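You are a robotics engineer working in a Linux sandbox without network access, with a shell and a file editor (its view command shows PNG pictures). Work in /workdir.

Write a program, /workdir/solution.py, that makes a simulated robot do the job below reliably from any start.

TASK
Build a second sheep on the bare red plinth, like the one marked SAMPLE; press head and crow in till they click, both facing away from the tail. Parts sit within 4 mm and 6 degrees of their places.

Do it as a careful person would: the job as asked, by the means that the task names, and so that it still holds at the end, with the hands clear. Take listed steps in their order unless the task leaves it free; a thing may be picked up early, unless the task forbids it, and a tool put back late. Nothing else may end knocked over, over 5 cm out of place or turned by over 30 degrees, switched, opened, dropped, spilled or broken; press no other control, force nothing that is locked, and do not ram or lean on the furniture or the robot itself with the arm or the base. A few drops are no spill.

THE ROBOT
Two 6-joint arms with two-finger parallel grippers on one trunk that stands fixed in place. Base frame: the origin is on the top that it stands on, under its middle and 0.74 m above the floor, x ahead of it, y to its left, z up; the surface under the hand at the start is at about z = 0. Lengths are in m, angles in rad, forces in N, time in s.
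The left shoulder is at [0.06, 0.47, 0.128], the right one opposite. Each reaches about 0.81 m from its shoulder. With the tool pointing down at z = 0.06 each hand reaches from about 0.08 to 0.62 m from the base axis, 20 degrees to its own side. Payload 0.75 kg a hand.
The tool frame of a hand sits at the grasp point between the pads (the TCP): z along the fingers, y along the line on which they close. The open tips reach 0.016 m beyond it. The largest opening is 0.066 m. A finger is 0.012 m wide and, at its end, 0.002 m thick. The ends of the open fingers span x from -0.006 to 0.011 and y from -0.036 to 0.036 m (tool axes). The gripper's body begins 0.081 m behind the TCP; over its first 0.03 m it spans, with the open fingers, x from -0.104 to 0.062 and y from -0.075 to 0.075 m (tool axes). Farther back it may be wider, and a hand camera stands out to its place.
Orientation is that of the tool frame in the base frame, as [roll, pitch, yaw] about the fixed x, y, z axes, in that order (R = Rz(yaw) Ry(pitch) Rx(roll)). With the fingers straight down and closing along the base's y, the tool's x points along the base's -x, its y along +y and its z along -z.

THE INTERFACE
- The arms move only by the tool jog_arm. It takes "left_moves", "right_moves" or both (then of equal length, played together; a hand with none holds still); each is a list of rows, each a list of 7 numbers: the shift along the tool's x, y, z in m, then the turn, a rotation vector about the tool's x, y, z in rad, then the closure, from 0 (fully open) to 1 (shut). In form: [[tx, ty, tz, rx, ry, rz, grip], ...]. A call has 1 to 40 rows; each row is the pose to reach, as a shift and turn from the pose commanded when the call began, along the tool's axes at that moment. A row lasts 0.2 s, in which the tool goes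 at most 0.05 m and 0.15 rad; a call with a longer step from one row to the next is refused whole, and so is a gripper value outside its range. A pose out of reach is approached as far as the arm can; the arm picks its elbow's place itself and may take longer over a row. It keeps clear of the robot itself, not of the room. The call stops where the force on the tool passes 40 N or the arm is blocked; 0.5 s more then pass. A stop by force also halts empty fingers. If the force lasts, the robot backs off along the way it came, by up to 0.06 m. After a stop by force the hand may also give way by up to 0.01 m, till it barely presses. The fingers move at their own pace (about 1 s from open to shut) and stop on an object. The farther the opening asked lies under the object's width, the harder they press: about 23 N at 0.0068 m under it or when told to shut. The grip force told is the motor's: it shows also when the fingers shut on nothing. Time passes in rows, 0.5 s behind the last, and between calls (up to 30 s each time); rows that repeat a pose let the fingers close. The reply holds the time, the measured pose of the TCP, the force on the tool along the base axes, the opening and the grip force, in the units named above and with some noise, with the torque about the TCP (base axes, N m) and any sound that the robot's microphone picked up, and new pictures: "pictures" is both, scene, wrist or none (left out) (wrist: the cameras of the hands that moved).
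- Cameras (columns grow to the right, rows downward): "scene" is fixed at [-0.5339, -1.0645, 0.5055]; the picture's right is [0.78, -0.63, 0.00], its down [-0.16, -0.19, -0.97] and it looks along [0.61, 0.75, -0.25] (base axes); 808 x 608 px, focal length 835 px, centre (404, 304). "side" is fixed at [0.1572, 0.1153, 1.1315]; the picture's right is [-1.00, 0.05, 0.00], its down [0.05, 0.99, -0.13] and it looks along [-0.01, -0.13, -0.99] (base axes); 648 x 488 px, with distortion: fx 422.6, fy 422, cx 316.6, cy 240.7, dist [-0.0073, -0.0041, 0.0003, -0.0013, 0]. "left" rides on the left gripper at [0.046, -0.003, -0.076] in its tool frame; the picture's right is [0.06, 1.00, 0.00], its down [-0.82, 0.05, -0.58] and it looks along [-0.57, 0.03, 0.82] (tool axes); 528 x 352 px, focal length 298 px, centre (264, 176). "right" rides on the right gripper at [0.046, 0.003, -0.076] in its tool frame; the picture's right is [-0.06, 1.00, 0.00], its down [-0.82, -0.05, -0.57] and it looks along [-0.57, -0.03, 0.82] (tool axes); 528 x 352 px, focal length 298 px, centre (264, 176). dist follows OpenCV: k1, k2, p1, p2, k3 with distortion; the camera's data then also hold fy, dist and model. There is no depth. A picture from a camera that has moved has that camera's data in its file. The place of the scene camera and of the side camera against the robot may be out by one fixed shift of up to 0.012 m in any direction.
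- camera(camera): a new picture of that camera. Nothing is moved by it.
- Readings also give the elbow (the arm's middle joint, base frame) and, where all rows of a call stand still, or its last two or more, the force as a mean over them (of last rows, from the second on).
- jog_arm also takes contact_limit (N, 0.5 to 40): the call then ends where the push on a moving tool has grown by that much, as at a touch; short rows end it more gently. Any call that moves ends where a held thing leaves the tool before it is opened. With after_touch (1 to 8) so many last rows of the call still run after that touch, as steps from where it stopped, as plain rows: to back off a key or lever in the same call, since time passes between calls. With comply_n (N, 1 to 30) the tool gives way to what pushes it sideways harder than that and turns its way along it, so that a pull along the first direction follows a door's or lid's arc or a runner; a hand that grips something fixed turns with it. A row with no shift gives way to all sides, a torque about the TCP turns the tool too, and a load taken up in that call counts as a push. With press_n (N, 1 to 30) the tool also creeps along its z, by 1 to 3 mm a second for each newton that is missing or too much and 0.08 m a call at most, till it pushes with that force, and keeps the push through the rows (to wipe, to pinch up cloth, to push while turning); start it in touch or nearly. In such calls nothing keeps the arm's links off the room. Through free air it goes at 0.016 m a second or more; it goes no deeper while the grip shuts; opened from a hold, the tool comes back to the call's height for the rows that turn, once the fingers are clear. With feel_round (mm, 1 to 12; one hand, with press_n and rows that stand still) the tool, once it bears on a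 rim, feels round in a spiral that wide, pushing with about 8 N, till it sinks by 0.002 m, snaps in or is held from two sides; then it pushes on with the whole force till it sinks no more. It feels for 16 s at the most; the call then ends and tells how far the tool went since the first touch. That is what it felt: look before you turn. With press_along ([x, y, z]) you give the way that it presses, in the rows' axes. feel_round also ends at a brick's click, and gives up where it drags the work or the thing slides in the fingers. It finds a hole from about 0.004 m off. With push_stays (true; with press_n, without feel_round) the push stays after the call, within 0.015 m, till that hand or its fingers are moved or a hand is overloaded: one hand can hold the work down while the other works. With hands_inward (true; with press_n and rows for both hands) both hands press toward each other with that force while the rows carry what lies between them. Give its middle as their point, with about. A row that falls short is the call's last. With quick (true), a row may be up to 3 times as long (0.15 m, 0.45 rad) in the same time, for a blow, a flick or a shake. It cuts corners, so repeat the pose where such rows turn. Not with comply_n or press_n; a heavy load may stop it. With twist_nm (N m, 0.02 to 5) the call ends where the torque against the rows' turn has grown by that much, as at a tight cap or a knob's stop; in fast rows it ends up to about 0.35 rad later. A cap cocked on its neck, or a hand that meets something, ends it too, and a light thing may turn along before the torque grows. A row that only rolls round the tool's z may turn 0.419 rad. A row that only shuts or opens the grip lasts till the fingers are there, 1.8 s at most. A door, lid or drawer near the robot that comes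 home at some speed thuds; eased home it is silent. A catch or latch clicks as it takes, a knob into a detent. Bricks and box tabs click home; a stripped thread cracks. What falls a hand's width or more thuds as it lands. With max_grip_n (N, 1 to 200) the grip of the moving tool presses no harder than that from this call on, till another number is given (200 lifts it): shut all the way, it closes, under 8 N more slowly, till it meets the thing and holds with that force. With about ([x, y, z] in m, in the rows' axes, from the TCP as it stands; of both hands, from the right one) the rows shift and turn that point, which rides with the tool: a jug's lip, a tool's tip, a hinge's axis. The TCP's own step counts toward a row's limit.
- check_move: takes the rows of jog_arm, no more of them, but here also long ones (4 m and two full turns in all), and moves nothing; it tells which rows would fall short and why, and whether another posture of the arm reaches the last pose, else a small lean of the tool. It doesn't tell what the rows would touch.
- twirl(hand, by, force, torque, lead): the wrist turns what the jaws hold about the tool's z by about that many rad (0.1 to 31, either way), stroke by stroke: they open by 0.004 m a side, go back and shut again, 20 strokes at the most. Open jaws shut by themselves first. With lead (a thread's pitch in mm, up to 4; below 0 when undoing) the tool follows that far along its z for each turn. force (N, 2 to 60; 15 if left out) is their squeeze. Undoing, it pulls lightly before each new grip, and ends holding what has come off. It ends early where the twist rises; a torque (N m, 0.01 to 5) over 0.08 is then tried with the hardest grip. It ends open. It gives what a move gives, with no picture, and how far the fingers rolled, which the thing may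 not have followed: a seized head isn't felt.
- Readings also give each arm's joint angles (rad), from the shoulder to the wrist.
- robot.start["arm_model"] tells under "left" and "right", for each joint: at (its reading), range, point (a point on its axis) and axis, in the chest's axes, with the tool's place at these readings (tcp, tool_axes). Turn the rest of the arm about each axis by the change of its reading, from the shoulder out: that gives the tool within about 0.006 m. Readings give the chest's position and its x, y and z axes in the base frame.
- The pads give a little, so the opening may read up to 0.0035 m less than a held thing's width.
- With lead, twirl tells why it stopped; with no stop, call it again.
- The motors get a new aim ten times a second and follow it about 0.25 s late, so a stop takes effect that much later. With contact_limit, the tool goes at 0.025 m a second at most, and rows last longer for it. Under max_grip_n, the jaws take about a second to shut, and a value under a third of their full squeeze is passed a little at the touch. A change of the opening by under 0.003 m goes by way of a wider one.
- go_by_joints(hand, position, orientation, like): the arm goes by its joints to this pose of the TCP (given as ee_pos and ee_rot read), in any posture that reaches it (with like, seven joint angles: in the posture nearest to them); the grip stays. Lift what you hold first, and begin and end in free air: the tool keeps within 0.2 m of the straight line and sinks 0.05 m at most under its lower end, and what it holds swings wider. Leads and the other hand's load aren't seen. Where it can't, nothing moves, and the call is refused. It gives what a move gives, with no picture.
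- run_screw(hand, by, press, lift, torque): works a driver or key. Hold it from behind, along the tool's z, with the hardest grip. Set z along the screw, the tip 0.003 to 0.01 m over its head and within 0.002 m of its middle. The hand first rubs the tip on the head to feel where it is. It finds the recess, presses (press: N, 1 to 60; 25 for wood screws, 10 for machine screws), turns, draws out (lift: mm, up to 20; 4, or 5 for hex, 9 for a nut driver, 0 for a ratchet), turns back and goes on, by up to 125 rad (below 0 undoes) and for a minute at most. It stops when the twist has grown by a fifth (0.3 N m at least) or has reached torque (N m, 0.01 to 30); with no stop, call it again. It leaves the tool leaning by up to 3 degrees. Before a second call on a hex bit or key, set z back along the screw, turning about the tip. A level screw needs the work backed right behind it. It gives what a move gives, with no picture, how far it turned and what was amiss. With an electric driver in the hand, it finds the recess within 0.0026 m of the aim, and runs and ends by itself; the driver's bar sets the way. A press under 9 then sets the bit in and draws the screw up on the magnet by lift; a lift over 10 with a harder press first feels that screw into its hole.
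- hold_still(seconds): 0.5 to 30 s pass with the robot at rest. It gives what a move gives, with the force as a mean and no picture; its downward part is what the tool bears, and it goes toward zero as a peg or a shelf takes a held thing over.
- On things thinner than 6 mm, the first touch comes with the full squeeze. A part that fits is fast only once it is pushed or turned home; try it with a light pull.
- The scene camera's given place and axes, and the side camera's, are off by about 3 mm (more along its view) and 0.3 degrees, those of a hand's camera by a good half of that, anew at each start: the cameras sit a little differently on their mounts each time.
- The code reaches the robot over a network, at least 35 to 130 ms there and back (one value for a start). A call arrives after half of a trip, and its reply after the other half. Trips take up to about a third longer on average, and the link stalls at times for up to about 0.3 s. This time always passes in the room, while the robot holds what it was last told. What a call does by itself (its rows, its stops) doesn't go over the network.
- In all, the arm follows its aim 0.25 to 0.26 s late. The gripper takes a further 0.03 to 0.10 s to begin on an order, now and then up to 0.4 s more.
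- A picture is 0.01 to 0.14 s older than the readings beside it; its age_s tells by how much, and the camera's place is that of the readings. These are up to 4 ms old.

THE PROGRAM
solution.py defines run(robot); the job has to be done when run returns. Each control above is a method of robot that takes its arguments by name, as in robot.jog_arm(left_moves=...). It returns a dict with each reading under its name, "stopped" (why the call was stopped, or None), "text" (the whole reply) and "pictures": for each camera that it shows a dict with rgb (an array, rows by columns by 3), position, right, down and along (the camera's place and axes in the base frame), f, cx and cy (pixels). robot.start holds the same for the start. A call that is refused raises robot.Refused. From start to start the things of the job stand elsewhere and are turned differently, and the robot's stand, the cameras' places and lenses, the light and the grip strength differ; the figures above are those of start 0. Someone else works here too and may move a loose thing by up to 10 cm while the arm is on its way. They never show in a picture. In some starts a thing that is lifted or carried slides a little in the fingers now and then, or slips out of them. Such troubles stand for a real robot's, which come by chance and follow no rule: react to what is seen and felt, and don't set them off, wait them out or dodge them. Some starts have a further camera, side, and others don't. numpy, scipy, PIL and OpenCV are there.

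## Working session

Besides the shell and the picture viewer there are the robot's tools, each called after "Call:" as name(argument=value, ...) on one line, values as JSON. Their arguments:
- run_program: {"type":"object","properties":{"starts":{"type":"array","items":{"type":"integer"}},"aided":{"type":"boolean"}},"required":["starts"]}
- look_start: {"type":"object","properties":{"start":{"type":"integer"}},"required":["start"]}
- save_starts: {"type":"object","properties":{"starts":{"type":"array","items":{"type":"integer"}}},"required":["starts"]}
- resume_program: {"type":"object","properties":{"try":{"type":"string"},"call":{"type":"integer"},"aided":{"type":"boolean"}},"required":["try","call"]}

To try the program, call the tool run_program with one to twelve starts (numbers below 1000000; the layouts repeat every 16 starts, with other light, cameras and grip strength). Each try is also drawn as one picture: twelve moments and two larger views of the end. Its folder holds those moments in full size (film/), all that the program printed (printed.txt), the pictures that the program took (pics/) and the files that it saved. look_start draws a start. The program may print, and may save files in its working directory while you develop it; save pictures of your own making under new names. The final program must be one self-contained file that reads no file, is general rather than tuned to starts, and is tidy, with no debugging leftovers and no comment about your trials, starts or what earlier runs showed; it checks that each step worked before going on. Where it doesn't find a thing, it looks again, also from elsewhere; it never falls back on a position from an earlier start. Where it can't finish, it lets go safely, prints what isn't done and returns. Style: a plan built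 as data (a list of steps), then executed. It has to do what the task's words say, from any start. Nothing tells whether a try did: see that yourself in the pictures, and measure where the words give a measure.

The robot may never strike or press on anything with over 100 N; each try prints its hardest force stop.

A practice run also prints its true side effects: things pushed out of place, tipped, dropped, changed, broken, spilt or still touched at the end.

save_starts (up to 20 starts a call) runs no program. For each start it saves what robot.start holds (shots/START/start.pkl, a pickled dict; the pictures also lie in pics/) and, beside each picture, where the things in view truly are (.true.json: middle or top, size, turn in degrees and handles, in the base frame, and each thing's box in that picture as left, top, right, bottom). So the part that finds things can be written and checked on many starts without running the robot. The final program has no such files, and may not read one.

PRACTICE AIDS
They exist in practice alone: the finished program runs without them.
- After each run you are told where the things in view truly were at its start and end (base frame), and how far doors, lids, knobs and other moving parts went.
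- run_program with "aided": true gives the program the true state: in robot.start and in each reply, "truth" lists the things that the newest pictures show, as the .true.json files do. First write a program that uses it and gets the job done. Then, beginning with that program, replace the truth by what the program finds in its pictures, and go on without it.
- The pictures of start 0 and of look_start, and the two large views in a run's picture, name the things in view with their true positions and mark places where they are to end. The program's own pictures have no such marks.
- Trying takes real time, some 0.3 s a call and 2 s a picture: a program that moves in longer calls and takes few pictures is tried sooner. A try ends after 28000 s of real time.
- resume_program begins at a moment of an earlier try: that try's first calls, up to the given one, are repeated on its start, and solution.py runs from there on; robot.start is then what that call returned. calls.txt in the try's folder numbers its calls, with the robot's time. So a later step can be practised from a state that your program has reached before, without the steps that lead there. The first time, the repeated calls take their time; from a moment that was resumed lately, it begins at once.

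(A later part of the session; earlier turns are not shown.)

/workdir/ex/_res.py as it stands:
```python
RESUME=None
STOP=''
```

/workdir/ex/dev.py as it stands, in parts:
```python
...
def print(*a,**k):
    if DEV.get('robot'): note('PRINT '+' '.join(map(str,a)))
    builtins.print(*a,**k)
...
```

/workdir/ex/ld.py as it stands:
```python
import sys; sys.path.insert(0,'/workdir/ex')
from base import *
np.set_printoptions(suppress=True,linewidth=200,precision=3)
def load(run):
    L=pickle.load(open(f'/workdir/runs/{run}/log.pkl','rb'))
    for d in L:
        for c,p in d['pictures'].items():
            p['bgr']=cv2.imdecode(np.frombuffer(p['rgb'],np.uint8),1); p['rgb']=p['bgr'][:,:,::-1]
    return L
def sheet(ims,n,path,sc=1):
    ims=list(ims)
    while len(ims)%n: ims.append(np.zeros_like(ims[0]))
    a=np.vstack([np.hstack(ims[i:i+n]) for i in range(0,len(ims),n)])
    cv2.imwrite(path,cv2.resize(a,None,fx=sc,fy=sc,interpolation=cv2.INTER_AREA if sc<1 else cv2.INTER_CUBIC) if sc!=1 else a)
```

Call:
run_program(starts=[50,53,61,49,55,63,38,52,56,58,59,60], aided=true)

```text
start 50: the program ran to its end; ended at 583 s after 424 calls; force stops 0; side effects: none; picture: runs/020_start50/film.png
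truly, at the start (base frame, m): red drilled plinth middle [0.37, 0.083, 0.02], turned -177.0 degrees; black dowel leg middle [0.249, 0.266, 0.048], turned -90.0 degrees; black dowel leg middle [0.301, 0.266, 0.048], turned -90.0 degrees; black dowel leg middle [0.249, 0.214, 0.048], turned -90.0 degrees; black dowel leg middle [0.301, 0.214, 0.048], turned -90.0 degrees; woolly sheep body middle [0.502, 0.234, 0.03], turned -42.0 degrees; black sheep head middle [0.21, 0.058, 0.012], turned -26.0 degrees; wooden crow middle [0.449, -0.064, 0.009], turned -97.0 degrees; yellow acorn finial middle [0.367, -0.35, 0.175], turned -90.0 degrees; yellow acorn finial middle [0.274, -0.404, 0.175], turned -90.0 degrees; round lantern roof middle [0.305, -0.35, 0.189], turned -90.0 degrees; cracked chimney middle [0.315, -0.505, 0.062], turned -90.0 degrees; yellow acorn finial middle [0.274, -0.296, 0.175], turned -90.0 degrees; black candle lantern middle [0.305, -0.35, 0.084], turned -90.0 degrees; leaflet middle [0.634, -0.43, 0.133], turned -90.0 degrees; scrap tray middle [0.325, -0.64, 0.015], turned -90.0 degrees
truly, at the end (base frame, m): red drilled plinth middle [0.37, 0.083, 0.02], turned -177.0 degrees; black dowel leg middle [0.339, 0.094, 0.06], turned -101.0 degrees; black dowel leg middle [0.401, 0.097, 0.06], turned -99.0 degrees; black dowel leg middle [0.34, 0.069, 0.06], turned -87.0 degrees; black dowel leg middle [0.402, 0.072, 0.06], turned -133.0 degrees; woolly sheep body middle [0.376, 0.083, 0.115], turned 3.0 degrees; black sheep head middle [0.326, 0.081, 0.162], turned 2.0 degrees; wooden crow middle [0.401, 0.085, 0.162], turned 2.0 degrees; yellow acorn finial middle [0.274, -0.404, 0.175], turned -90.0 degrees; yellow acorn finial middle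 [0.367, -0.35, 0.175], turned -90.0 degrees; round lantern roof middle [0.305, -0.35, 0.189], turned -90.0 degrees; yellow acorn finial middle [0.274, -0.296, 0.175], turned -90.0 degrees; cracked chimney middle [0.315, -0.505, 0.062], turned -90.0 degrees; white chimney middle [0.305, -0.35, 0.086], turned -90.0 degrees; black candle lantern middle [0.305, -0.35, 0.084], turned -90.0 degrees; scrap tray middle [0.325, -0.64, 0.015], turned -90.0 degrees
The second sheep is built.
wall 780

start 53: the program ran to its end; ended at 465 s after 350 calls; force stops 0; side effects: none; picture: runs/020_start53/film.png
truly, at the start (base frame, m): red drilled plinth middle [0.278, 0.092, 0.02], turned -3.0 degrees; black dowel leg middle [0.249, 0.266, 0.048], turned -90.0 degrees; black dowel leg middle [0.301, 0.266, 0.048], turned -90.0 degrees; black dowel leg middle [0.249, 0.214, 0.048], turned -90.0 degrees; black dowel leg middle [0.301, 0.214, 0.048], turned -90.0 degrees; woolly sheep body middle [0.491, 0.296, 0.03], turned -79.0 degrees; black sheep head middle [0.17, -0.159, 0.012], turned 1.0 degrees; wooden crow middle [0.162, 0.019, 0.009], turned -14.0 degrees; yellow acorn finial middle [0.367, -0.35, 0.175], turned -90.0 degrees; yellow acorn finial middle [0.274, -0.404, 0.175], turned -90.0 degrees; round lantern roof middle [0.305, -0.35, 0.189], turned -90.0 degrees; cracked chimney middle [0.315, -0.505, 0.062], turned -90.0 degrees; white chimney middle [0.305, -0.35, 0.086], turned -90.0 degrees; yellow acorn finial middle [0.274, -0.296, 0.175], turned -90.0 degrees; black candle lantern middle [0.305, -0.35, 0.084], turned -90.0 degrees; leaflet middle [0.634, -0.43, 0.133], turned -90.0 degrees
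truly, at the end (base frame, m): red drilled plinth middle [0.278, 0.092, 0.02], turned -3.0 degrees; black dowel leg middle [0.246, 0.081, 0.06], turned -107.0 degrees; black dowel leg middle [0.247, 0.106, 0.06], turned -109.0 degrees; black dowel leg middle [0.308, 0.078, 0.06], turned -125.0 degrees; black dowel leg middle [0.309, 0.103, 0.06], turned -94.0 degrees; woolly sheep body middle [0.273, 0.093, 0.115], turned 178.0 degrees; black sheep head middle [0.323, 0.09, 0.162], turned 177.0 degrees; wooden crow middle [0.248, 0.094, 0.162], turned 177.0 degrees; yellow acorn finial middle [0.274, -0.404, 0.175], turned -90.0 degrees; yellow acorn finial middle [0.367, -0.35, 0.175], turned -90.0 degrees; round lantern roof middle [0.305, -0.35, 0.189], turned -90.0 degrees; yellow acorn finial middle [0.274, -0.296, 0.175], turned -90.0 degrees; cracked chimney middle [0.315, -0.505, 0.062], turned -90.0 degrees; white chimney middle [0.305, -0.35, 0.086], turned -90.0 degrees; black candle lantern middle [0.305, -0.35, 0.084], turned -90.0 degrees; scrap tray middle [0.325, -0.64, 0.015], turned -90.0 degrees
The second sheep is built.
wall 618

start 61: the program ran to its end; ended at 629 s after 469 calls; force stops 0; side effects: none; picture: runs/020_start61/film.png
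truly, at the start (base frame, m): red drilled plinth middle [0.357, 0.107, 0.02], turned -172.0 degrees; black dowel leg middle [0.249, 0.266, 0.048], turned -90.0 degrees; black dowel leg middle [0.301, 0.266, 0.048], turned -90.0 degrees; black dowel leg middle [0.249, 0.214, 0.048], turned -90.0 degrees; black dowel leg middle [0.301, 0.214, 0.048], turned -90.0 degrees; woolly sheep body middle [0.551, 0.191, 0.03], turned 148.0 degrees; black sheep head middle [0.186, -0.207, 0.012], turned -64.0 degrees; wooden crow middle [0.399, -0.141, 0.009], turned 0.0 degrees; yellow acorn finial middle [0.274, -0.296, 0.175], turned -90.0 degrees; finished sample sheep middle [0.559, 0.005, 0.097], turned -92.0 degrees; round lantern roof middle [0.305, -0.35, 0.189], turned -90.0 degrees; yellow acorn finial middle [0.367, -0.35, 0.175], turned -90.0 degrees; white chimney middle [0.305, -0.35, 0.086], turned -90.0 degrees; black candle lantern middle [0.305, -0.35, 0.084], turned -90.0 degrees; yellow acorn finial middle [0.274, -0.404, 0.175], turned -90.0 degrees
truly, at the end (base frame, m): red drilled plinth middle [0.357, 0.107, 0.02], turned -172.0 degrees; black dowel leg middle [0.324, 0.115, 0.06], turned -94.0 degrees; black dowel leg middle [0.385, 0.124, 0.06], turned -95.0 degrees; black dowel leg middle [0.328, 0.091, 0.06], turned -95.0 degrees; black dowel leg middle [0.389, 0.099, 0.06], turned -115.0 degrees; woolly sheep body middle [0.351, 0.107, 0.115], turned -172.0 degrees; black sheep head middle [0.401, 0.113, 0.162], turned -174.0 degrees; wooden crow middle [0.327, 0.103, 0.162], turned -172.0 degrees; yellow acorn finial middle [0.274, -0.404, 0.175], turned -90.0 degrees; yellow acorn finial middle [0.367, -0.35, 0.175], turned -90.0 degrees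; round lantern roof middle [0.305, -0.35, 0.189], turned -90.0 degrees; yellow acorn finial middle [0.274, -0.296, 0.175], turned -90.0 degrees; cracked chimney middle [0.315, -0.505, 0.062], turned -90.0 degrees; white chimney middle [0.305, -0.35, 0.086], turned -90.0 degrees; black candle lantern middle [0.305, -0.35, 0.084], turned -90.0 degrees; scrap tray middle [0.325, -0.64, 0.015], turned -90.0 degrees
The second sheep is built.
wall 830

start 49: the program ran to its end; ended at 795 s after 508 calls; force stops 0; side effects: none; picture: runs/020_start49/film.png
truly, at the start (base frame, m): red drilled plinth middle [0.181, 0.054, 0.02], turned 76.0 degrees; black dowel leg middle [0.199, 0.266, 0.048], turned -90.0 degrees; black dowel leg middle [0.251, 0.266, 0.048], turned -90.0 degrees; black dowel leg middle [0.199, 0.214, 0.048], turned -90.0 degrees; black dowel leg middle [0.251, 0.214, 0.048], turned -90.0 degrees; woolly sheep body middle [0.258, 0.397, 0.03], turned 32.0 degrees; black sheep head middle [0.244, -0.068, 0.021], turned 135.0 degrees; wooden crow middle [0.307, -0.193, 0.008], turned -57.0 degrees; leaflet middle [0.584, -0.43, 0.133], turned -90.0 degrees; yellow acorn finial middle [0.317, -0.35, 0.175], turned -90.0 degrees; cracked chimney middle [0.264, -0.505, 0.062], turned -89.0 degrees; round lantern roof middle [0.255, -0.35, 0.189], turned -90.0 degrees; yellow acorn finial middle [0.224, -0.404, 0.175], turned -90.0 degrees; white chimney middle [0.255, -0.35, 0.086], turned -90.0 degrees; black candle lantern middle [0.255, -0.35, 0.084], turned -90.0 degrees; yellow acorn finial middle [0.224, -0.296, 0.175], turned -90.0 degrees
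truly, at the end (base frame, m): red drilled plinth middle [0.181, 0.054, 0.02], turned 76.0 degrees; black dowel leg middle [0.176, 0.088, 0.06], turned -141.0 degrees; black dowel leg middle [0.2, 0.082, 0.06], turned -116.0 degrees; black dowel leg middle [0.161, 0.027, 0.06], turned -71.0 degrees; black dowel leg middle [0.185, 0.021, 0.06], turned -109.0 degrees; woolly sheep body middle [0.179, 0.049, 0.115], turned -104.0 degrees; black sheep head middle [0.191, 0.098, 0.162], turned -102.0 degrees; wooden crow middle [0.174, 0.025, 0.162], turned -103.0 degrees; yellow acorn finial middle [0.224, -0.404, 0.175], turned -90.0 degrees; yellow acorn finial middle [0.317, -0.35, 0.175], turned -90.0 degrees; round lantern roof middle [0.255, -0.35, 0.189], turned -90.0 degrees; yellow acorn finial middle [0.224, -0.296, 0.175], turned -90.0 degrees; cracked chimney middle [0.264, -0.505, 0.062], turned -89.0 degrees; white chimney middle [0.255, -0.35, 0.086], turned -90.0 degrees; black candle lantern middle [0.255, -0.35, 0.084], turned -90.0 degrees; leaflet middle [0.584, -0.43, 0.133], turned -90.0 degrees
lay the head ready: the head can't be found
The second sheep is built.
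wall 999

start 55: the program ran to its end; ended at 543 s after 384 calls; force stops 0; side effects: none; picture: runs/020_start55/film.png
truly, at the start (base frame, m): red drilled plinth middle [0.386, 0.063, 0.02], turned 101.0 degrees; black dowel leg middle [0.249, 0.316, 0.048], turned -90.0 degrees; black dowel leg middle [0.301, 0.316, 0.048], turned -90.0 degrees; black dowel leg middle [0.249, 0.264, 0.048], turned -90.0 degrees; black dowel leg middle [0.301, 0.264, 0.048], turned -90.0 degrees; woolly sheep body middle [0.233, 0.144, 0.03], turned 90.0 degrees; black sheep head middle [0.197, -0.073, 0.012], turned 120.0 degrees; wooden crow middle [0.466, -0.07, 0.009], turned 167.0 degrees; yellow acorn finial middle [0.274, -0.246, 0.175], turned -90.0 degrees; round lantern roof middle [0.305, -0.3, 0.189], turned -90.0 degrees; finished sample sheep middle [0.546, 0.095, 0.097], turned -87.0 degrees; white chimney middle [0.305, -0.3, 0.086], turned -90.0 degrees; black candle lantern middle [0.305, -0.3, 0.084], turned -90.0 degrees
truly, at the end (base frame, m): red drilled plinth middle [0.386, 0.062, 0.02], turned 101.0 degrees; black dowel leg middle [0.38, 0.03, 0.06], turned -34.0 degrees; black dowel leg middle [0.368, 0.091, 0.06], turned -111.0 degrees; black dowel leg middle [0.404, 0.035, 0.06], turned -136.0 degrees; black dowel leg middle [0.392, 0.096, 0.06], turned -68.0 degrees; woolly sheep body middle [0.385, 0.068, 0.115], turned 101.0 degrees; black sheep head middle [0.395, 0.019, 0.162], turned 101.0 degrees; wooden crow middle [0.38, 0.092, 0.162], turned 102.0 degrees; yellow acorn finial middle [0.367, -0.3, 0.175], turned -90.0 degrees; round lantern roof middle [0.305, -0.3, 0.189], turned -90.0 degrees; cracked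 chimney middle [0.315, -0.455, 0.062], turned -90.0 degrees; yellow acorn finial middle [0.274, -0.246, 0.175], turned -90.0 degrees; white chimney middle [0.305, -0.3, 0.086], turned -90.0 degrees; scrap tray middle [0.325, -0.59, 0.015], turned -90.0 degrees; black candle lantern middle [0.305, -0.3, 0.084], turned -90.0 degrees; leaflet middle [0.634, -0.38, 0.133], turned -90.0 degrees
The second sheep is built.
wall 725

start 63: the program ran to its end; ended at 493 s after 382 calls; force stops 0; side effects: none; picture: runs/020_start63/film.png
truly, at the start (base frame, m): red drilled plinth middle [0.375, 0.105, 0.02], turned 25.0 degrees; black dowel leg middle [0.249, 0.266, 0.048], turned -90.0 degrees; black dowel leg middle [0.301, 0.266, 0.048], turned -90.0 degrees; black dowel leg middle [0.249, 0.214, 0.048], turned -90.0 degrees; black dowel leg middle [0.301, 0.214, 0.048], turned -90.0 degrees; woolly sheep body middle [0.467, 0.279, 0.03], turned -173.0 degrees; black sheep head middle [0.155, 0.189, 0.012], turned -167.0 degrees; wooden crow middle [0.187, -0.166, 0.009], turned 70.0 degrees; yellow acorn finial middle [0.367, -0.35, 0.175], turned -90.0 degrees; yellow acorn finial middle [0.274, -0.404, 0.175], turned -90.0 degrees; round lantern roof middle [0.305, -0.35, 0.189], turned -90.0 degrees; cracked chimney middle [0.315, -0.505, 0.062], turned -90.0 degrees; yellow acorn finial middle [0.274, -0.296, 0.175], turned -90.0 degrees; black candle lantern middle [0.305, -0.35, 0.084], turned -90.0 degrees; leaflet middle [0.634, -0.43, 0.133], turned -90.0 degrees; scrap tray middle [0.325, -0.64, 0.015], turned -90.0 degrees
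truly, at the end (base frame, m): red drilled plinth middle [0.375, 0.105, 0.02], turned 25.0 degrees; black dowel leg middle [0.341, 0.103, 0.06], turned -100.0 degrees; black dowel leg middle [0.398, 0.129, 0.06], turned -100.0 degrees; black dowel leg middle [0.352, 0.08, 0.06], turned -100.0 degrees; black dowel leg middle [0.408, 0.106, 0.06], turned -99.0 degrees; woolly sheep body middle [0.37, 0.103, 0.115], turned -156.0 degrees; black sheep head middle [0.416, 0.122, 0.162], turned -159.0 degrees; wooden crow middle [0.348, 0.092, 0.162], turned -155.0 degrees; yellow acorn finial middle [0.274, -0.404, 0.175], turned -90.0 degrees; yellow acorn finial middle [0.367, -0.35, 0.175], turned -90.0 degrees; round lantern roof middle [0.305, -0.35, 0.189], turned -90.0 degrees; yellow acorn finial middle [0.274, -0.296, 0.175], turned -90.0 degrees; cracked chimney middle [0.315, -0.505, 0.062], turned -90.0 degrees; white chimney middle [0.305, -0.35, 0.086], turned -90.0 degrees; black candle lantern middle [0.305, -0.35, 0.084], turned -90.0 degrees; scrap tray middle [0.325, -0.64, 0.015], turned -90.0 degrees
The second sheep is built.
wall 684

start 38: the program ran to its end; ended at 718 s after 481 calls; force stops 0; side effects: none; picture: runs/020_start38/film.png
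truly, at the start (base frame, m): red drilled plinth middle [0.403, 0.052, 0.02], turned 53.0 degrees; black dowel leg middle [0.249, 0.266, 0.048], turned -90.0 degrees; black dowel leg middle [0.301, 0.266, 0.048], turned -90.0 degrees; black dowel leg middle [0.249, 0.214, 0.048], turned -90.0 degrees; black dowel leg middle [0.301, 0.214, 0.048], turned -90.0 degrees; woolly sheep body middle [0.312, 0.334, 0.03], turned -163.0 degrees; black sheep head middle [0.167, -0.036, 0.012], turned -3.0 degrees; wooden crow middle [0.422, -0.152, 0.009], turned -3.0 degrees; yellow acorn finial middle [0.274, -0.296, 0.175], turned -90.0 degrees; round lantern roof middle [0.305, -0.35, 0.189], turned -90.0 degrees; yellow acorn finial middle [0.367, -0.35, 0.175], turned -90.0 degrees; finished sample sheep middle [0.577, 0.083, 0.097], turned -92.0 degrees; white chimney middle [0.305, -0.35, 0.086], turned -90.0 degrees; yellow acorn finial middle [0.274, -0.404, 0.175], turned -90.0 degrees; black candle lantern middle [0.305, -0.35, 0.084], turned -90.0 degrees
truly, at the end (base frame, m): red drilled plinth middle [0.403, 0.052, 0.02], turned 53.0 degrees; black dowel leg middle [0.432, 0.069, 0.06], turned -22.0 degrees; black dowel leg middle [0.394, 0.02, 0.06], turned -95.0 degrees; black dowel leg middle [0.412, 0.084, 0.06], turned -140.0 degrees; black dowel leg middle [0.374, 0.035, 0.06], turned -101.0 degrees; woolly sheep body middle [0.399, 0.048, 0.115], turned -127.0 degrees; black sheep head middle [0.43, 0.088, 0.162], turned -127.0 degrees; wooden crow middle [0.387, 0.039, 0.164], turned 98.0 degrees; yellow acorn finial middle [0.274, -0.404, 0.175], turned -90.0 degrees; yellow acorn finial middle [0.367, -0.35, 0.175], turned -90.0 degrees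; round lantern roof middle [0.305, -0.35, 0.189], turned -90.0 degrees; yellow acorn finial middle [0.274, -0.296, 0.175], turned -90.0 degrees; cracked chimney middle [0.315, -0.505, 0.062], turned -90.0 degrees; white chimney middle [0.305, -0.35, 0.086], turned -90.0 degrees; black candle lantern middle [0.305, -0.35, 0.084], turned -90.0 degrees; scrap tray middle [0.325, -0.64, 0.015], turned -90.0 degrees
turn the crow away from the tail: the fingers shut to 0 mm on the crow
turn the crow away from the tail: the left arm fell short
turn the crow away from the tail: the left arm fell short
turn the crow away from the tail: the left arm fell short
turn the crow away from the tail: the left arm fell short
turn the crow away from the tail: the left arm fell short
turn the crow away from the tail: the fingers shut to 0 mm on the crow
turn the crow away from the tail: the fingers shut to 0 mm on the crow
turn the crow away from the tail: the left arm fell short
turn the crow away from the tail: the left arm fell short
Not done: turn the crow away from the tail; press the crow home
wall 943

start 52: the program ran to its end; ended at 589 s after 417 calls; force stops 0; side effects: none; picture: runs/020_start52/film.png
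truly, at the start (base frame, m): red drilled plinth middle [0.281, 0.072, 0.02], turned -79.0 degrees; black dowel leg middle [0.249, 0.266, 0.048], turned -90.0 degrees; black dowel leg middle [0.301, 0.266, 0.048], turned -90.0 degrees; black dowel leg middle [0.249, 0.214, 0.048], turned -90.0 degrees; black dowel leg middle [0.301, 0.214, 0.048], turned -90.0 degrees; woolly sheep body middle [0.42, 0.217, 0.03], turned -105.0 degrees; black sheep head middle [0.378, 0.032, 0.012], turned -115.0 degrees; wooden crow middle [0.381, -0.259, 0.008], turned 38.0 degrees; yellow acorn finial middle [0.367, -0.35, 0.175], turned -90.0 degrees; yellow acorn finial middle [0.274, -0.404, 0.175], turned -90.0 degrees; round lantern roof middle [0.305, -0.35, 0.189], turned -90.0 degrees; cracked chimney middle [0.315, -0.505, 0.062], turned -90.0 degrees; white chimney middle [0.305, -0.35, 0.086], turned -90.0 degrees; yellow acorn finial middle [0.274, -0.296, 0.175], turned -90.0 degrees; black candle lantern middle [0.305, -0.35, 0.084], turned -90.0 degrees; leaflet middle [0.634, -0.43, 0.133], turned -90.0 degrees
truly, at the end (base frame, m): red drilled plinth middle [0.281, 0.072, 0.02], turned -79.0 degrees; black dowel leg middle [0.274, 0.039, 0.06], turned -109.0 degrees; black dowel leg middle [0.263, 0.1, 0.06], turned -114.0 degrees; black dowel leg middle [0.299, 0.044, 0.06], turned -94.0 degrees; black dowel leg middle [0.287, 0.104, 0.06], turned -68.0 degrees; woolly sheep body middle [0.28, 0.077, 0.115], turned 101.0 degrees; black sheep head middle [0.289, 0.028, 0.162], turned 102.0 degrees; wooden crow middle [0.275, 0.101, 0.162], turned 100.0 degrees; yellow acorn finial middle [0.274, -0.404, 0.175], turned -90.0 degrees; yellow acorn finial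 middle [0.367, -0.35, 0.175], turned -90.0 degrees; round lantern roof middle [0.305, -0.35, 0.189], turned -90.0 degrees; yellow acorn finial middle [0.274, -0.296, 0.175], turned -90.0 degrees; cracked chimney middle [0.315, -0.505, 0.062], turned -90.0 degrees; white chimney middle [0.305, -0.35, 0.086], turned -90.0 degrees; black candle lantern middle [0.305, -0.35, 0.084], turned -90.0 degrees; scrap tray middle [0.325, -0.64, 0.015], turned -90.0 degrees
The second sheep is built.
wall 779

start 56: the program ran to its end; ended at 456 s after 351 calls; force stops 0; side effects: none; picture: runs/020_start56/film.png
truly, at the start (base frame, m): red drilled plinth middle [0.274, 0.186, 0.02], turned 97.0 degrees; black dowel leg middle [0.199, 0.366, 0.048], turned -90.0 degrees; black dowel leg middle [0.251, 0.366, 0.048], turned -90.0 degrees; black dowel leg middle [0.199, 0.314, 0.048], turned -90.0 degrees; black dowel leg middle [0.251, 0.314, 0.048], turned -90.0 degrees; woolly sheep body middle [0.366, 0.407, 0.03], turned 75.0 degrees; black sheep head middle [0.103, 0.049, 0.012], turned -46.0 degrees; wooden crow middle [0.281, -0.077, 0.014], turned 108.0 degrees; cracked chimney middle [0.265, -0.405, 0.062], turned -90.0 degrees; yellow acorn finial middle [0.317, -0.25, 0.175], turned -90.0 degrees; yellow acorn finial middle [0.224, -0.304, 0.175], turned -90.0 degrees; scrap tray middle [0.275, -0.54, 0.015], turned -90.0 degrees; leaflet middle [0.584, -0.33, 0.133], turned -90.0 degrees; round lantern roof middle [0.255, -0.25, 0.189], turned -90.0 degrees; white chimney middle [0.255, -0.25, 0.086], turned -90.0 degrees; black candle lantern middle [0.255, -0.25, 0.084], turned -90.0 degrees
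truly, at the end (base frame, m): red drilled plinth middle [0.274, 0.186, 0.02], turned 97.0 degrees; black dowel leg middle [0.29, 0.157, 0.06], turned -113.0 degrees; black dowel leg middle [0.265, 0.154, 0.06], turned -85.0 degrees; black dowel leg middle [0.283, 0.218, 0.06], turned -84.0 degrees; black dowel leg middle [0.258, 0.215, 0.06], turned -100.0 degrees; woolly sheep body middle [0.273, 0.191, 0.115], turned 97.0 degrees; black sheep head middle [0.278, 0.141, 0.162], turned 96.0 degrees; wooden crow middle [0.281, -0.077, 0.014], turned 108.0 degrees; yellow acorn finial middle [0.224, -0.304, 0.175], turned -90.0 degrees; yellow acorn finial middle [0.317, -0.25, 0.175], turned -90.0 degrees; cracked chimney middle [0.265, -0.405, 0.062], turned -90.0 degrees; round lantern roof middle [0.255, -0.25, 0.189], turned -90.0 degrees; scrap tray middle [0.275, -0.54, 0.015], turned -90.0 degrees; yellow acorn finial middle [0.224, -0.196, 0.175], turned -90.0 degrees; white chimney middle [0.255, -0.25, 0.086], turned -90.0 degrees; black candle lantern middle [0.255, -0.25, 0.084], turned -90.0 degrees
lay the crow ready: the right arm fell short
lay the crow ready: the right arm fell short
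lay the crow ready: the right arm fell short
lay the crow ready: the right arm fell short
put the crow in place: the right arm fell short
put the crow in place: the right arm fell short
put the crow in place: the right arm fell short
put the crow in place: the right arm fell short
put the crow in place: the right arm fell short
put the crow in place: the right arm fell short
put the crow in place: the right arm fell short
put the crow in place: the right arm fell short
put the crow in place: the right arm fell short
put the crow in place: the right arm fell short
Not done: put the crow in place; turn the crow away from the tail; press the crow home
wall 600

start 58: the program ran to its end; ended at 658 s after 454 calls; force stops 0; side effects: none; picture: runs/020_start58/film.png
truly, at the start (base frame, m): red drilled plinth middle [0.154, 0.084, 0.02], turned 0.0 degrees; black dowel leg middle [0.249, 0.316, 0.048], turned -90.0 degrees; black dowel leg middle [0.301, 0.316, 0.048], turned -90.0 degrees; black dowel leg middle [0.249, 0.264, 0.048], turned -90.0 degrees; black dowel leg middle [0.301, 0.264, 0.048], turned -90.0 degrees; woolly sheep body middle [0.442, 0.113, 0.03], turned -87.0 degrees; black sheep head middle [0.427, -0.09, 0.018], turned 96.0 degrees; wooden crow middle [0.286, 0.072, 0.009], turned 85.0 degrees; cracked chimney middle [0.315, -0.455, 0.062], turned -90.0 degrees; yellow acorn finial middle [0.274, -0.354, 0.175], turned -90.0 degrees; yellow acorn finial middle [0.367, -0.3, 0.175], turned -90.0 degrees; round lantern roof middle [0.305, -0.3, 0.189], turned -90.0 degrees; white chimney middle [0.305, -0.3, 0.086], turned -90.0 degrees; scrap tray middle [0.325, -0.59, 0.015], turned -90.0 degrees; yellow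 acorn finial middle [0.274, -0.246, 0.175], turned -90.0 degrees; black candle lantern middle [0.305, -0.3, 0.084], turned -90.0 degrees
truly, at the end (base frame, m): red drilled plinth middle [0.154, 0.084, 0.02], turned 0.0 degrees; black dowel leg middle [0.122, 0.096, 0.06], turned -134.0 degrees; black dowel leg middle [0.185, 0.096, 0.06], turned -135.0 degrees; black dowel leg middle [0.122, 0.071, 0.06], turned -120.0 degrees; black dowel leg middle [0.185, 0.071, 0.06], turned -166.0 degrees; woolly sheep body middle [0.148, 0.084, 0.115], turned -180.0 degrees; black sheep head middle [0.198, 0.084, 0.162], turned 180.0 degrees; wooden crow middle [0.123, 0.084, 0.162], turned 178.0 degrees; yellow acorn finial middle [0.274, -0.354, 0.175], turned -90.0 degrees; yellow acorn finial middle [0.367, -0.3, 0.175], turned -90.0 degrees; round lantern roof middle [0.305, -0.3, 0.189], turned -90.0 degrees; cracked chimney middle [0.315, -0.455, 0.062], turned -90.0 degrees; yellow acorn finial middle [0.274, -0.246, 0.175], turned -90.0 degrees; white chimney middle [0.305, -0.3, 0.086], turned -90.0 degrees; scrap tray middle [0.325, -0.59, 0.015], turned -90.0 degrees; black candle lantern middle [0.305, -0.3, 0.084], turned -90.0 degrees
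The second sheep is built.
wall 842

start 59: the program ran to its end; ended at 591 s after 413 calls; force stops 0; side effects: none; picture: runs/020_start59/film.png
truly, at the start (base frame, m): red drilled plinth middle [0.189, 0.092, 0.02], turned 90.0 degrees; black dowel leg middle [0.249, 0.266, 0.048], turned -90.0 degrees; black dowel leg middle [0.301, 0.266, 0.048], turned -90.0 degrees; black dowel leg middle [0.249, 0.214, 0.048], turned -90.0 degrees; black dowel leg middle [0.301, 0.214, 0.048], turned -90.0 degrees; woolly sheep body middle [0.46, 0.243, 0.03], turned -169.0 degrees; black sheep head middle [0.297, 0.009, 0.012], turned 165.0 degrees; wooden crow middle [0.392, 0.127, 0.008], turned 33.0 degrees; yellow acorn finial middle [0.274, -0.296, 0.175], turned -90.0 degrees; round lantern roof middle [0.305, -0.35, 0.189], turned -90.0 degrees; yellow acorn finial middle [0.367, -0.35, 0.175], turned -90.0 degrees; finished sample sheep middle [0.592, 0.058, 0.097], turned -79.0 degrees; white chimney middle [0.305, -0.35, 0.086], turned -90.0 degrees; black candle lantern middle [0.305, -0.35, 0.084], turned -90.0 degrees; yellow acorn finial middle [0.274, -0.404, 0.175], turned -90.0 degrees
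truly, at the end (base frame, m): red drilled plinth middle [0.186, 0.091, 0.02], turned 88.0 degrees; black dowel leg middle [0.197, 0.06, 0.06], turned -126.0 degrees; black dowel leg middle [0.172, 0.061, 0.06], turned -124.0 degrees; black dowel leg middle [0.2, 0.122, 0.06], turned -105.0 degrees; black dowel leg middle [0.175, 0.123, 0.06], turned -120.0 degrees; woolly sheep body middle [0.185, 0.086, 0.115], turned -92.0 degrees; black sheep head middle [0.188, 0.136, 0.162], turned -93.0 degrees; wooden crow middle [0.184, 0.061, 0.162], turned -91.0 degrees; yellow acorn finial middle [0.274, -0.404, 0.175], turned -90.0 degrees; yellow acorn finial middle [0.367, -0.35, 0.175], turned -90.0 degrees; round lantern roof middle [0.305, -0.35, 0.189], turned -90.0 degrees; yellow acorn finial middle [0.274, -0.296, 0.175], turned -90.0 degrees; cracked chimney middle [0.315, -0.505, 0.062], turned -90.0 degrees; white chimney middle [0.305, -0.35, 0.086], turned -90.0 degrees; black candle lantern middle [0.305, -0.35, 0.084], turned -90.0 degrees; scrap tray middle [0.325, -0.64, 0.015], turned -90.0 degrees
lay the head ready: the head is not where it was
The second sheep is built.
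wall 822

start 60: the program ran to its end; ended at 554 s after 397 calls; force stops 0; side effects: none; picture: runs/020_start60/film.png
truly, at the start (base frame, m): red drilled plinth middle [0.413, 0.286, 0.02], turned 180.0 degrees; black dowel leg middle [0.249, 0.266, 0.048], turned -90.0 degrees; black dowel leg middle [0.301, 0.266, 0.048], turned -90.0 degrees; black dowel leg middle [0.249, 0.214, 0.048], turned -90.0 degrees; black dowel leg middle [0.301, 0.214, 0.048], turned -90.0 degrees; woolly sheep body middle [0.339, 0.023, 0.03], turned -71.0 degrees; black sheep head middle [0.312, -0.143, 0.041], turned -108.0 degrees; wooden crow middle [0.172, 0.134, 0.008], turned 94.0 degrees; yellow acorn finial middle [0.367, -0.35, 0.175], turned -90.0 degrees; yellow acorn finial middle [0.274, -0.404, 0.175], turned -90.0 degrees; round lantern roof middle [0.305, -0.35, 0.189], turned -90.0 degrees; cracked chimney middle [0.315, -0.505, 0.062], turned -90.0 degrees; white chimney middle [0.305, -0.35, 0.086], turned -90.0 degrees; yellow acorn finial middle [0.274, -0.296, 0.175], turned -90.0 degrees; black candle lantern middle [0.305, -0.35, 0.084], turned -90.0 degrees; leaflet middle [0.634, -0.43, 0.133], turned -90.0 degrees
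truly, at the end (base frame, m): red drilled plinth middle [0.413, 0.286, 0.02], turned 180.0 degrees; black dowel leg middle [0.382, 0.298, 0.06], turned -79.0 degrees; black dowel leg middle [0.444, 0.298, 0.06], turned -79.0 degrees; black dowel leg middle [0.382, 0.273, 0.06], turned -59.0 degrees; black dowel leg middle [0.444, 0.273, 0.06], turned -125.0 degrees; woolly sheep body middle [0.419, 0.285, 0.115], turned 0.0 degrees; black sheep head middle [0.369, 0.286, 0.162], turned -2.0 degrees; wooden crow middle [0.443, 0.285, 0.162], turned 0.0 degrees; yellow acorn finial middle [0.274, -0.404, 0.175], turned -90.0 degrees; yellow acorn finial middle [0.367, -0.35, 0.175], turned -90.0 degrees; round lantern roof middle [0.305, -0.35, 0.189], turned -90.0 degrees; yellow acorn finial middle [0.274, -0.296, 0.175], turned -90.0 degrees; cracked chimney middle [0.315, -0.505, 0.062], turned -90.0 degrees; white chimney middle [0.305, -0.35, 0.086], turned -90.0 degrees; black candle lantern middle [0.305, -0.35, 0.084], turned -90.0 degrees; scrap tray middle [0.325, -0.64, 0.015], turned -90.0 degrees
The second sheep is built.
wall 799
```

```bash
cd /workdir; cp -r src src_v6; export OMP_NUM_THREADS=1; sed -n '/--- .* put the crow/,$p' runs/020_start38/trace.txt | head -50; grep -A12 -m1 -e "--- .* lay the crow" runs/020_start56/trace.txt; cd ex; python - <<'E'
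from lib import *
for r in ('020_start38','020_start56'):
    L=load(r); n=0
    for i,d in enumerate(L):
        if 'out of reach' in d['text'] and n<3:
            n+=1; h='left' if 'left_moves' in d['kw'] else 'right'
            print(r,i,len(d['kw'][h+'_moves']),[l for l in d['text'].split('\n') if 'reach' in l], np.round(d[h+'_joint angles'],2))
E
```

```text
c348 --- 12 put the crow in place (call 348)
c352 search crow s=0.79/195 m=0.77 at [195.  90.   9.] tilt 87
c352 grip crow 5.7s left cost 2.10 w16/30 at [ 0. -1.  3.] slope 70 tilt 17
c355 crow s=0.80/316 m=0.78 [0.3 0.1 0. ] [ 0.5  0.1 -0.9]
c360 crow s=0.78/200 m=0.76 [-0.3  0.2  0.3] [-0.1 -0.1  0.2]
c362 grasped crow gap 14.9
c364 crow* s=0.81/187 m=0.79 [-0.2 -0.5  0.4] [ 0.1 -0.2  0.2]
c366 plinth s=0.86/74 m=0.68 [ 0.  -0.   0.2] [-0.2  0.4  0.6]
c366 crow* s=0.76/154 m=0.78 [-4.4 -1.1 -4. ] [ 0.  -0.3 -2.9]
c368 body s=0.83/80 m=0.65 [ 0.  -0.  -0.4] [-0.2  0.   0.6]
c368 crow* s=0.79/147 m=0.77 [-0.1  0.1 -0.1] [-0.  -0.1  0.1]
c380 lower goal 8 got 7.3 F[ 1. -3.  3.]
c381 lower goal 6 got 6.3 F[ 0. -2.  4.]
c386 body s=0.83/116 m=0.23 [ 0.  -0.   0.2] [ 0.1 -0.5 -0.5]
c386 crow s=0.89/126 m=0.86 [-0.3 -0.3 -8.2] [-0.3  0.1  0. ]
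c386 sits crow [0.2 0.2 1.5][  -0.5    0.1 -128.4] home=False
c386 --- 13 turn the crow away from the tail (call 386)
c389 body s=0.87/74 m=0.00 [-0.1  0.1  0.3] [-0.3 -0.2 -0.4]
c398 crow s=0.67/59 m=0.64 [ 1.1  0.8 -0.2] [ 0.1 -0.4  0.3]
c406 PRINT turn the crow away from the tail: the fingers shut to 0 mm on the crow
c406 --- 14 recover (call 406)
c407 --- 15 turn the crow away from the tail (call 407)
c409 PRINT turn the crow away from the tail: the left arm fell short
c409 --- 16 recover (call 409)
c411 --- 17 turn the crow away from the tail (call 411)
c413 PRINT turn the crow away from the tail: the left arm fell short
c413 --- 18 recover (call 413)
c415 --- 19 turn the crow away from the tail (call 415)
c417 PRINT turn the crow away from the tail: the left arm fell short
c417 --- 20 recover (call 417)
c419 --- 21 turn the crow away from the tail (call 419)
c421 PRINT turn the crow away from the tail: the left arm fell short
c421 --- 22 recover (call 421)
c423 --- 23 turn the crow away from the tail (call 423)
c425 PRINT turn the crow away from the tail: the left arm fell short
c425 --- 24 recover (call 425)
c427 --- 25 turn the crow away from the tail (call 427)
c430 body s=0.78/38 m=0.00 [ 0.1 -0.  -0.1] [-0.2 -0.2 -0.2]
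c439 crow s=0.71/58 m=0.69 [-0.2 -0.4 -0.1] [0.1 0.2 0. ]
c447 PRINT turn the crow away from the tail: the fingers shut to 0 mm on the crow
c447 --- 26 recover (call 447)
c449 --- 27 turn the crow away from the tail (call 449)
c452 body s=0.79/23 m=0.00 [-0.  -0.  -0.8] [ 0.2 -0.1 -0.2]
c461 crow s=0.67/66 m=0.65 [ 0.4  0.1 -5.8] [-0.1 -0.4  0.5]
c469 PRINT turn the crow away from the tail: the fingers shut to 0 mm on the crow
c469 --- 28 recover (call 469)
c470 --- 29 turn the crow away from the tail (call 470)
c472 PRINT turn the crow away from the tail: the left arm fell short
c472 --- 30 recover (call 472)
c474 --- 31 turn the crow away from the tail (call 474)
c54 --- 3 lay the crow ready (call 54)
c56 search crow s=0.33/23 m=0.48 at [ 136. -395.   17.] tilt 144
c59 PRINT lay the crow ready: the right arm fell short
c59 --- 4 recover (call 59)
c61 --- 5 lay the crow ready (call 61)
c62 PRINT lay the crow ready: the right arm fell short
c62 --- 6 recover (call 62)
c64 --- 7 lay the crow ready (call 64)
c65 PRINT lay the crow ready: the right arm fell short
c65 --- 8 recover (call 65)
c67 --- 9 lay the crow ready (call 67)
c68 PRINT lay the crow ready: the right arm fell short
c68 --- 10 recover (call 68)
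020_start38 409 3 ['left hand out of reach, approached as far as the arm can: row 1 (row 1: joint 3 at its end (1 is at the shoulder); short by 0.008 m and 0.035 rad)'] [ 0.77  0.92  0.    0.07  0.43  2.   -0.35]
020_start38 413 3 ['left hand out of reach, approached as far as the arm can: row 2 (row 2: joint 3 at its end (1 is at the shoulder); short by 0.011 m and 0.07 rad)'] [ 0.77  0.91  0.    0.06  0.42  2.   -0.36]
020_start38 417 3 ['left hand out of reach, approached as far as the arm can: row 1 (row 1: joint 3 at its end (1 is at the shoulder); short by 0.005 m and 0.017 rad)'] [ 0.77  0.89  0.    0.06  0.42  1.99 -0.36]
020_start56 59 29 ["right hand out of reach, approached as far as the arm can: row 29 (row 29: the arm would meet the robot's body; short by 0.011 m and 0.0 rad)"] [ 1.39 -0.62  0.    2.54 -0.1   1.41  2.4 ]
020_start56 62 1 ["right hand out of reach, approached as far as the arm can: row 1 (row 1: the arm would meet the robot's body; short by 0.011 m and 0.017 rad)"] [ 1.39 -0.62  0.    2.54 -0.1   1.39  2.4 ]
020_start56 65 1 ["right hand out of reach, approached as far as the arm can: row 1 (row 1: the arm would meet the robot's body; short by 0.011 m and 0.017 rad)"] [ 1.39 -0.62  0.    2.54 -0.1   1.38  2.4 ]
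```

```bash
cd /workdir; ls; wc -l src/*.py; cat mk.sh build.py
```

```text
build.py
ex
mk.sh
pics
runs
shots
solution.py
src
src_v1
src_v2
src_v3
src_v5
src_v6
start0
t1.py
t2.py
v
  104 src/a_geometry.py
  104 src/b_shapes.py
   89 src/c_things.py
  316 src/d_vision.py
  225 src/e_arm.py
  317 src/f_world.py
  148 src/g_space.py
  184 src/h_grips.py
  487 src/i_builder.py
   60 src/j_plan.py
 2034 total
#!/bin/bash
# [STOP=text] mk.sh [RUN CHECK]: builds a development solution.py, resuming at a checkpoint if given
cd /workdir
if [ -n "$1" ]; then echo "RESUME=('$1',$2)" > ex/_res.py; python -c "
import pickle; print('resume at call',pickle.load(open('runs/$1/checks.pkl','rb'))[$2][:2])"; else echo "RESUME=None" > ex/_res.py; fi
echo "STOP='$STOP'" >> ex/_res.py
python build.py ex/dev.py ex/_res.py
import glob,sys
# build.py [experiment file]: all of src (plus the experiment) -> solution.py
s=''.join(open(f).read() for f in sorted(glob.glob('/workdir/src/*.py')))
for f in sys.argv[1:]: s+='\n\n'+open(f).read()
open('/workdir/solution.py','w').write(s); compile(s,'solution.py','exec'); print(s.count('\n'),'lines')
```

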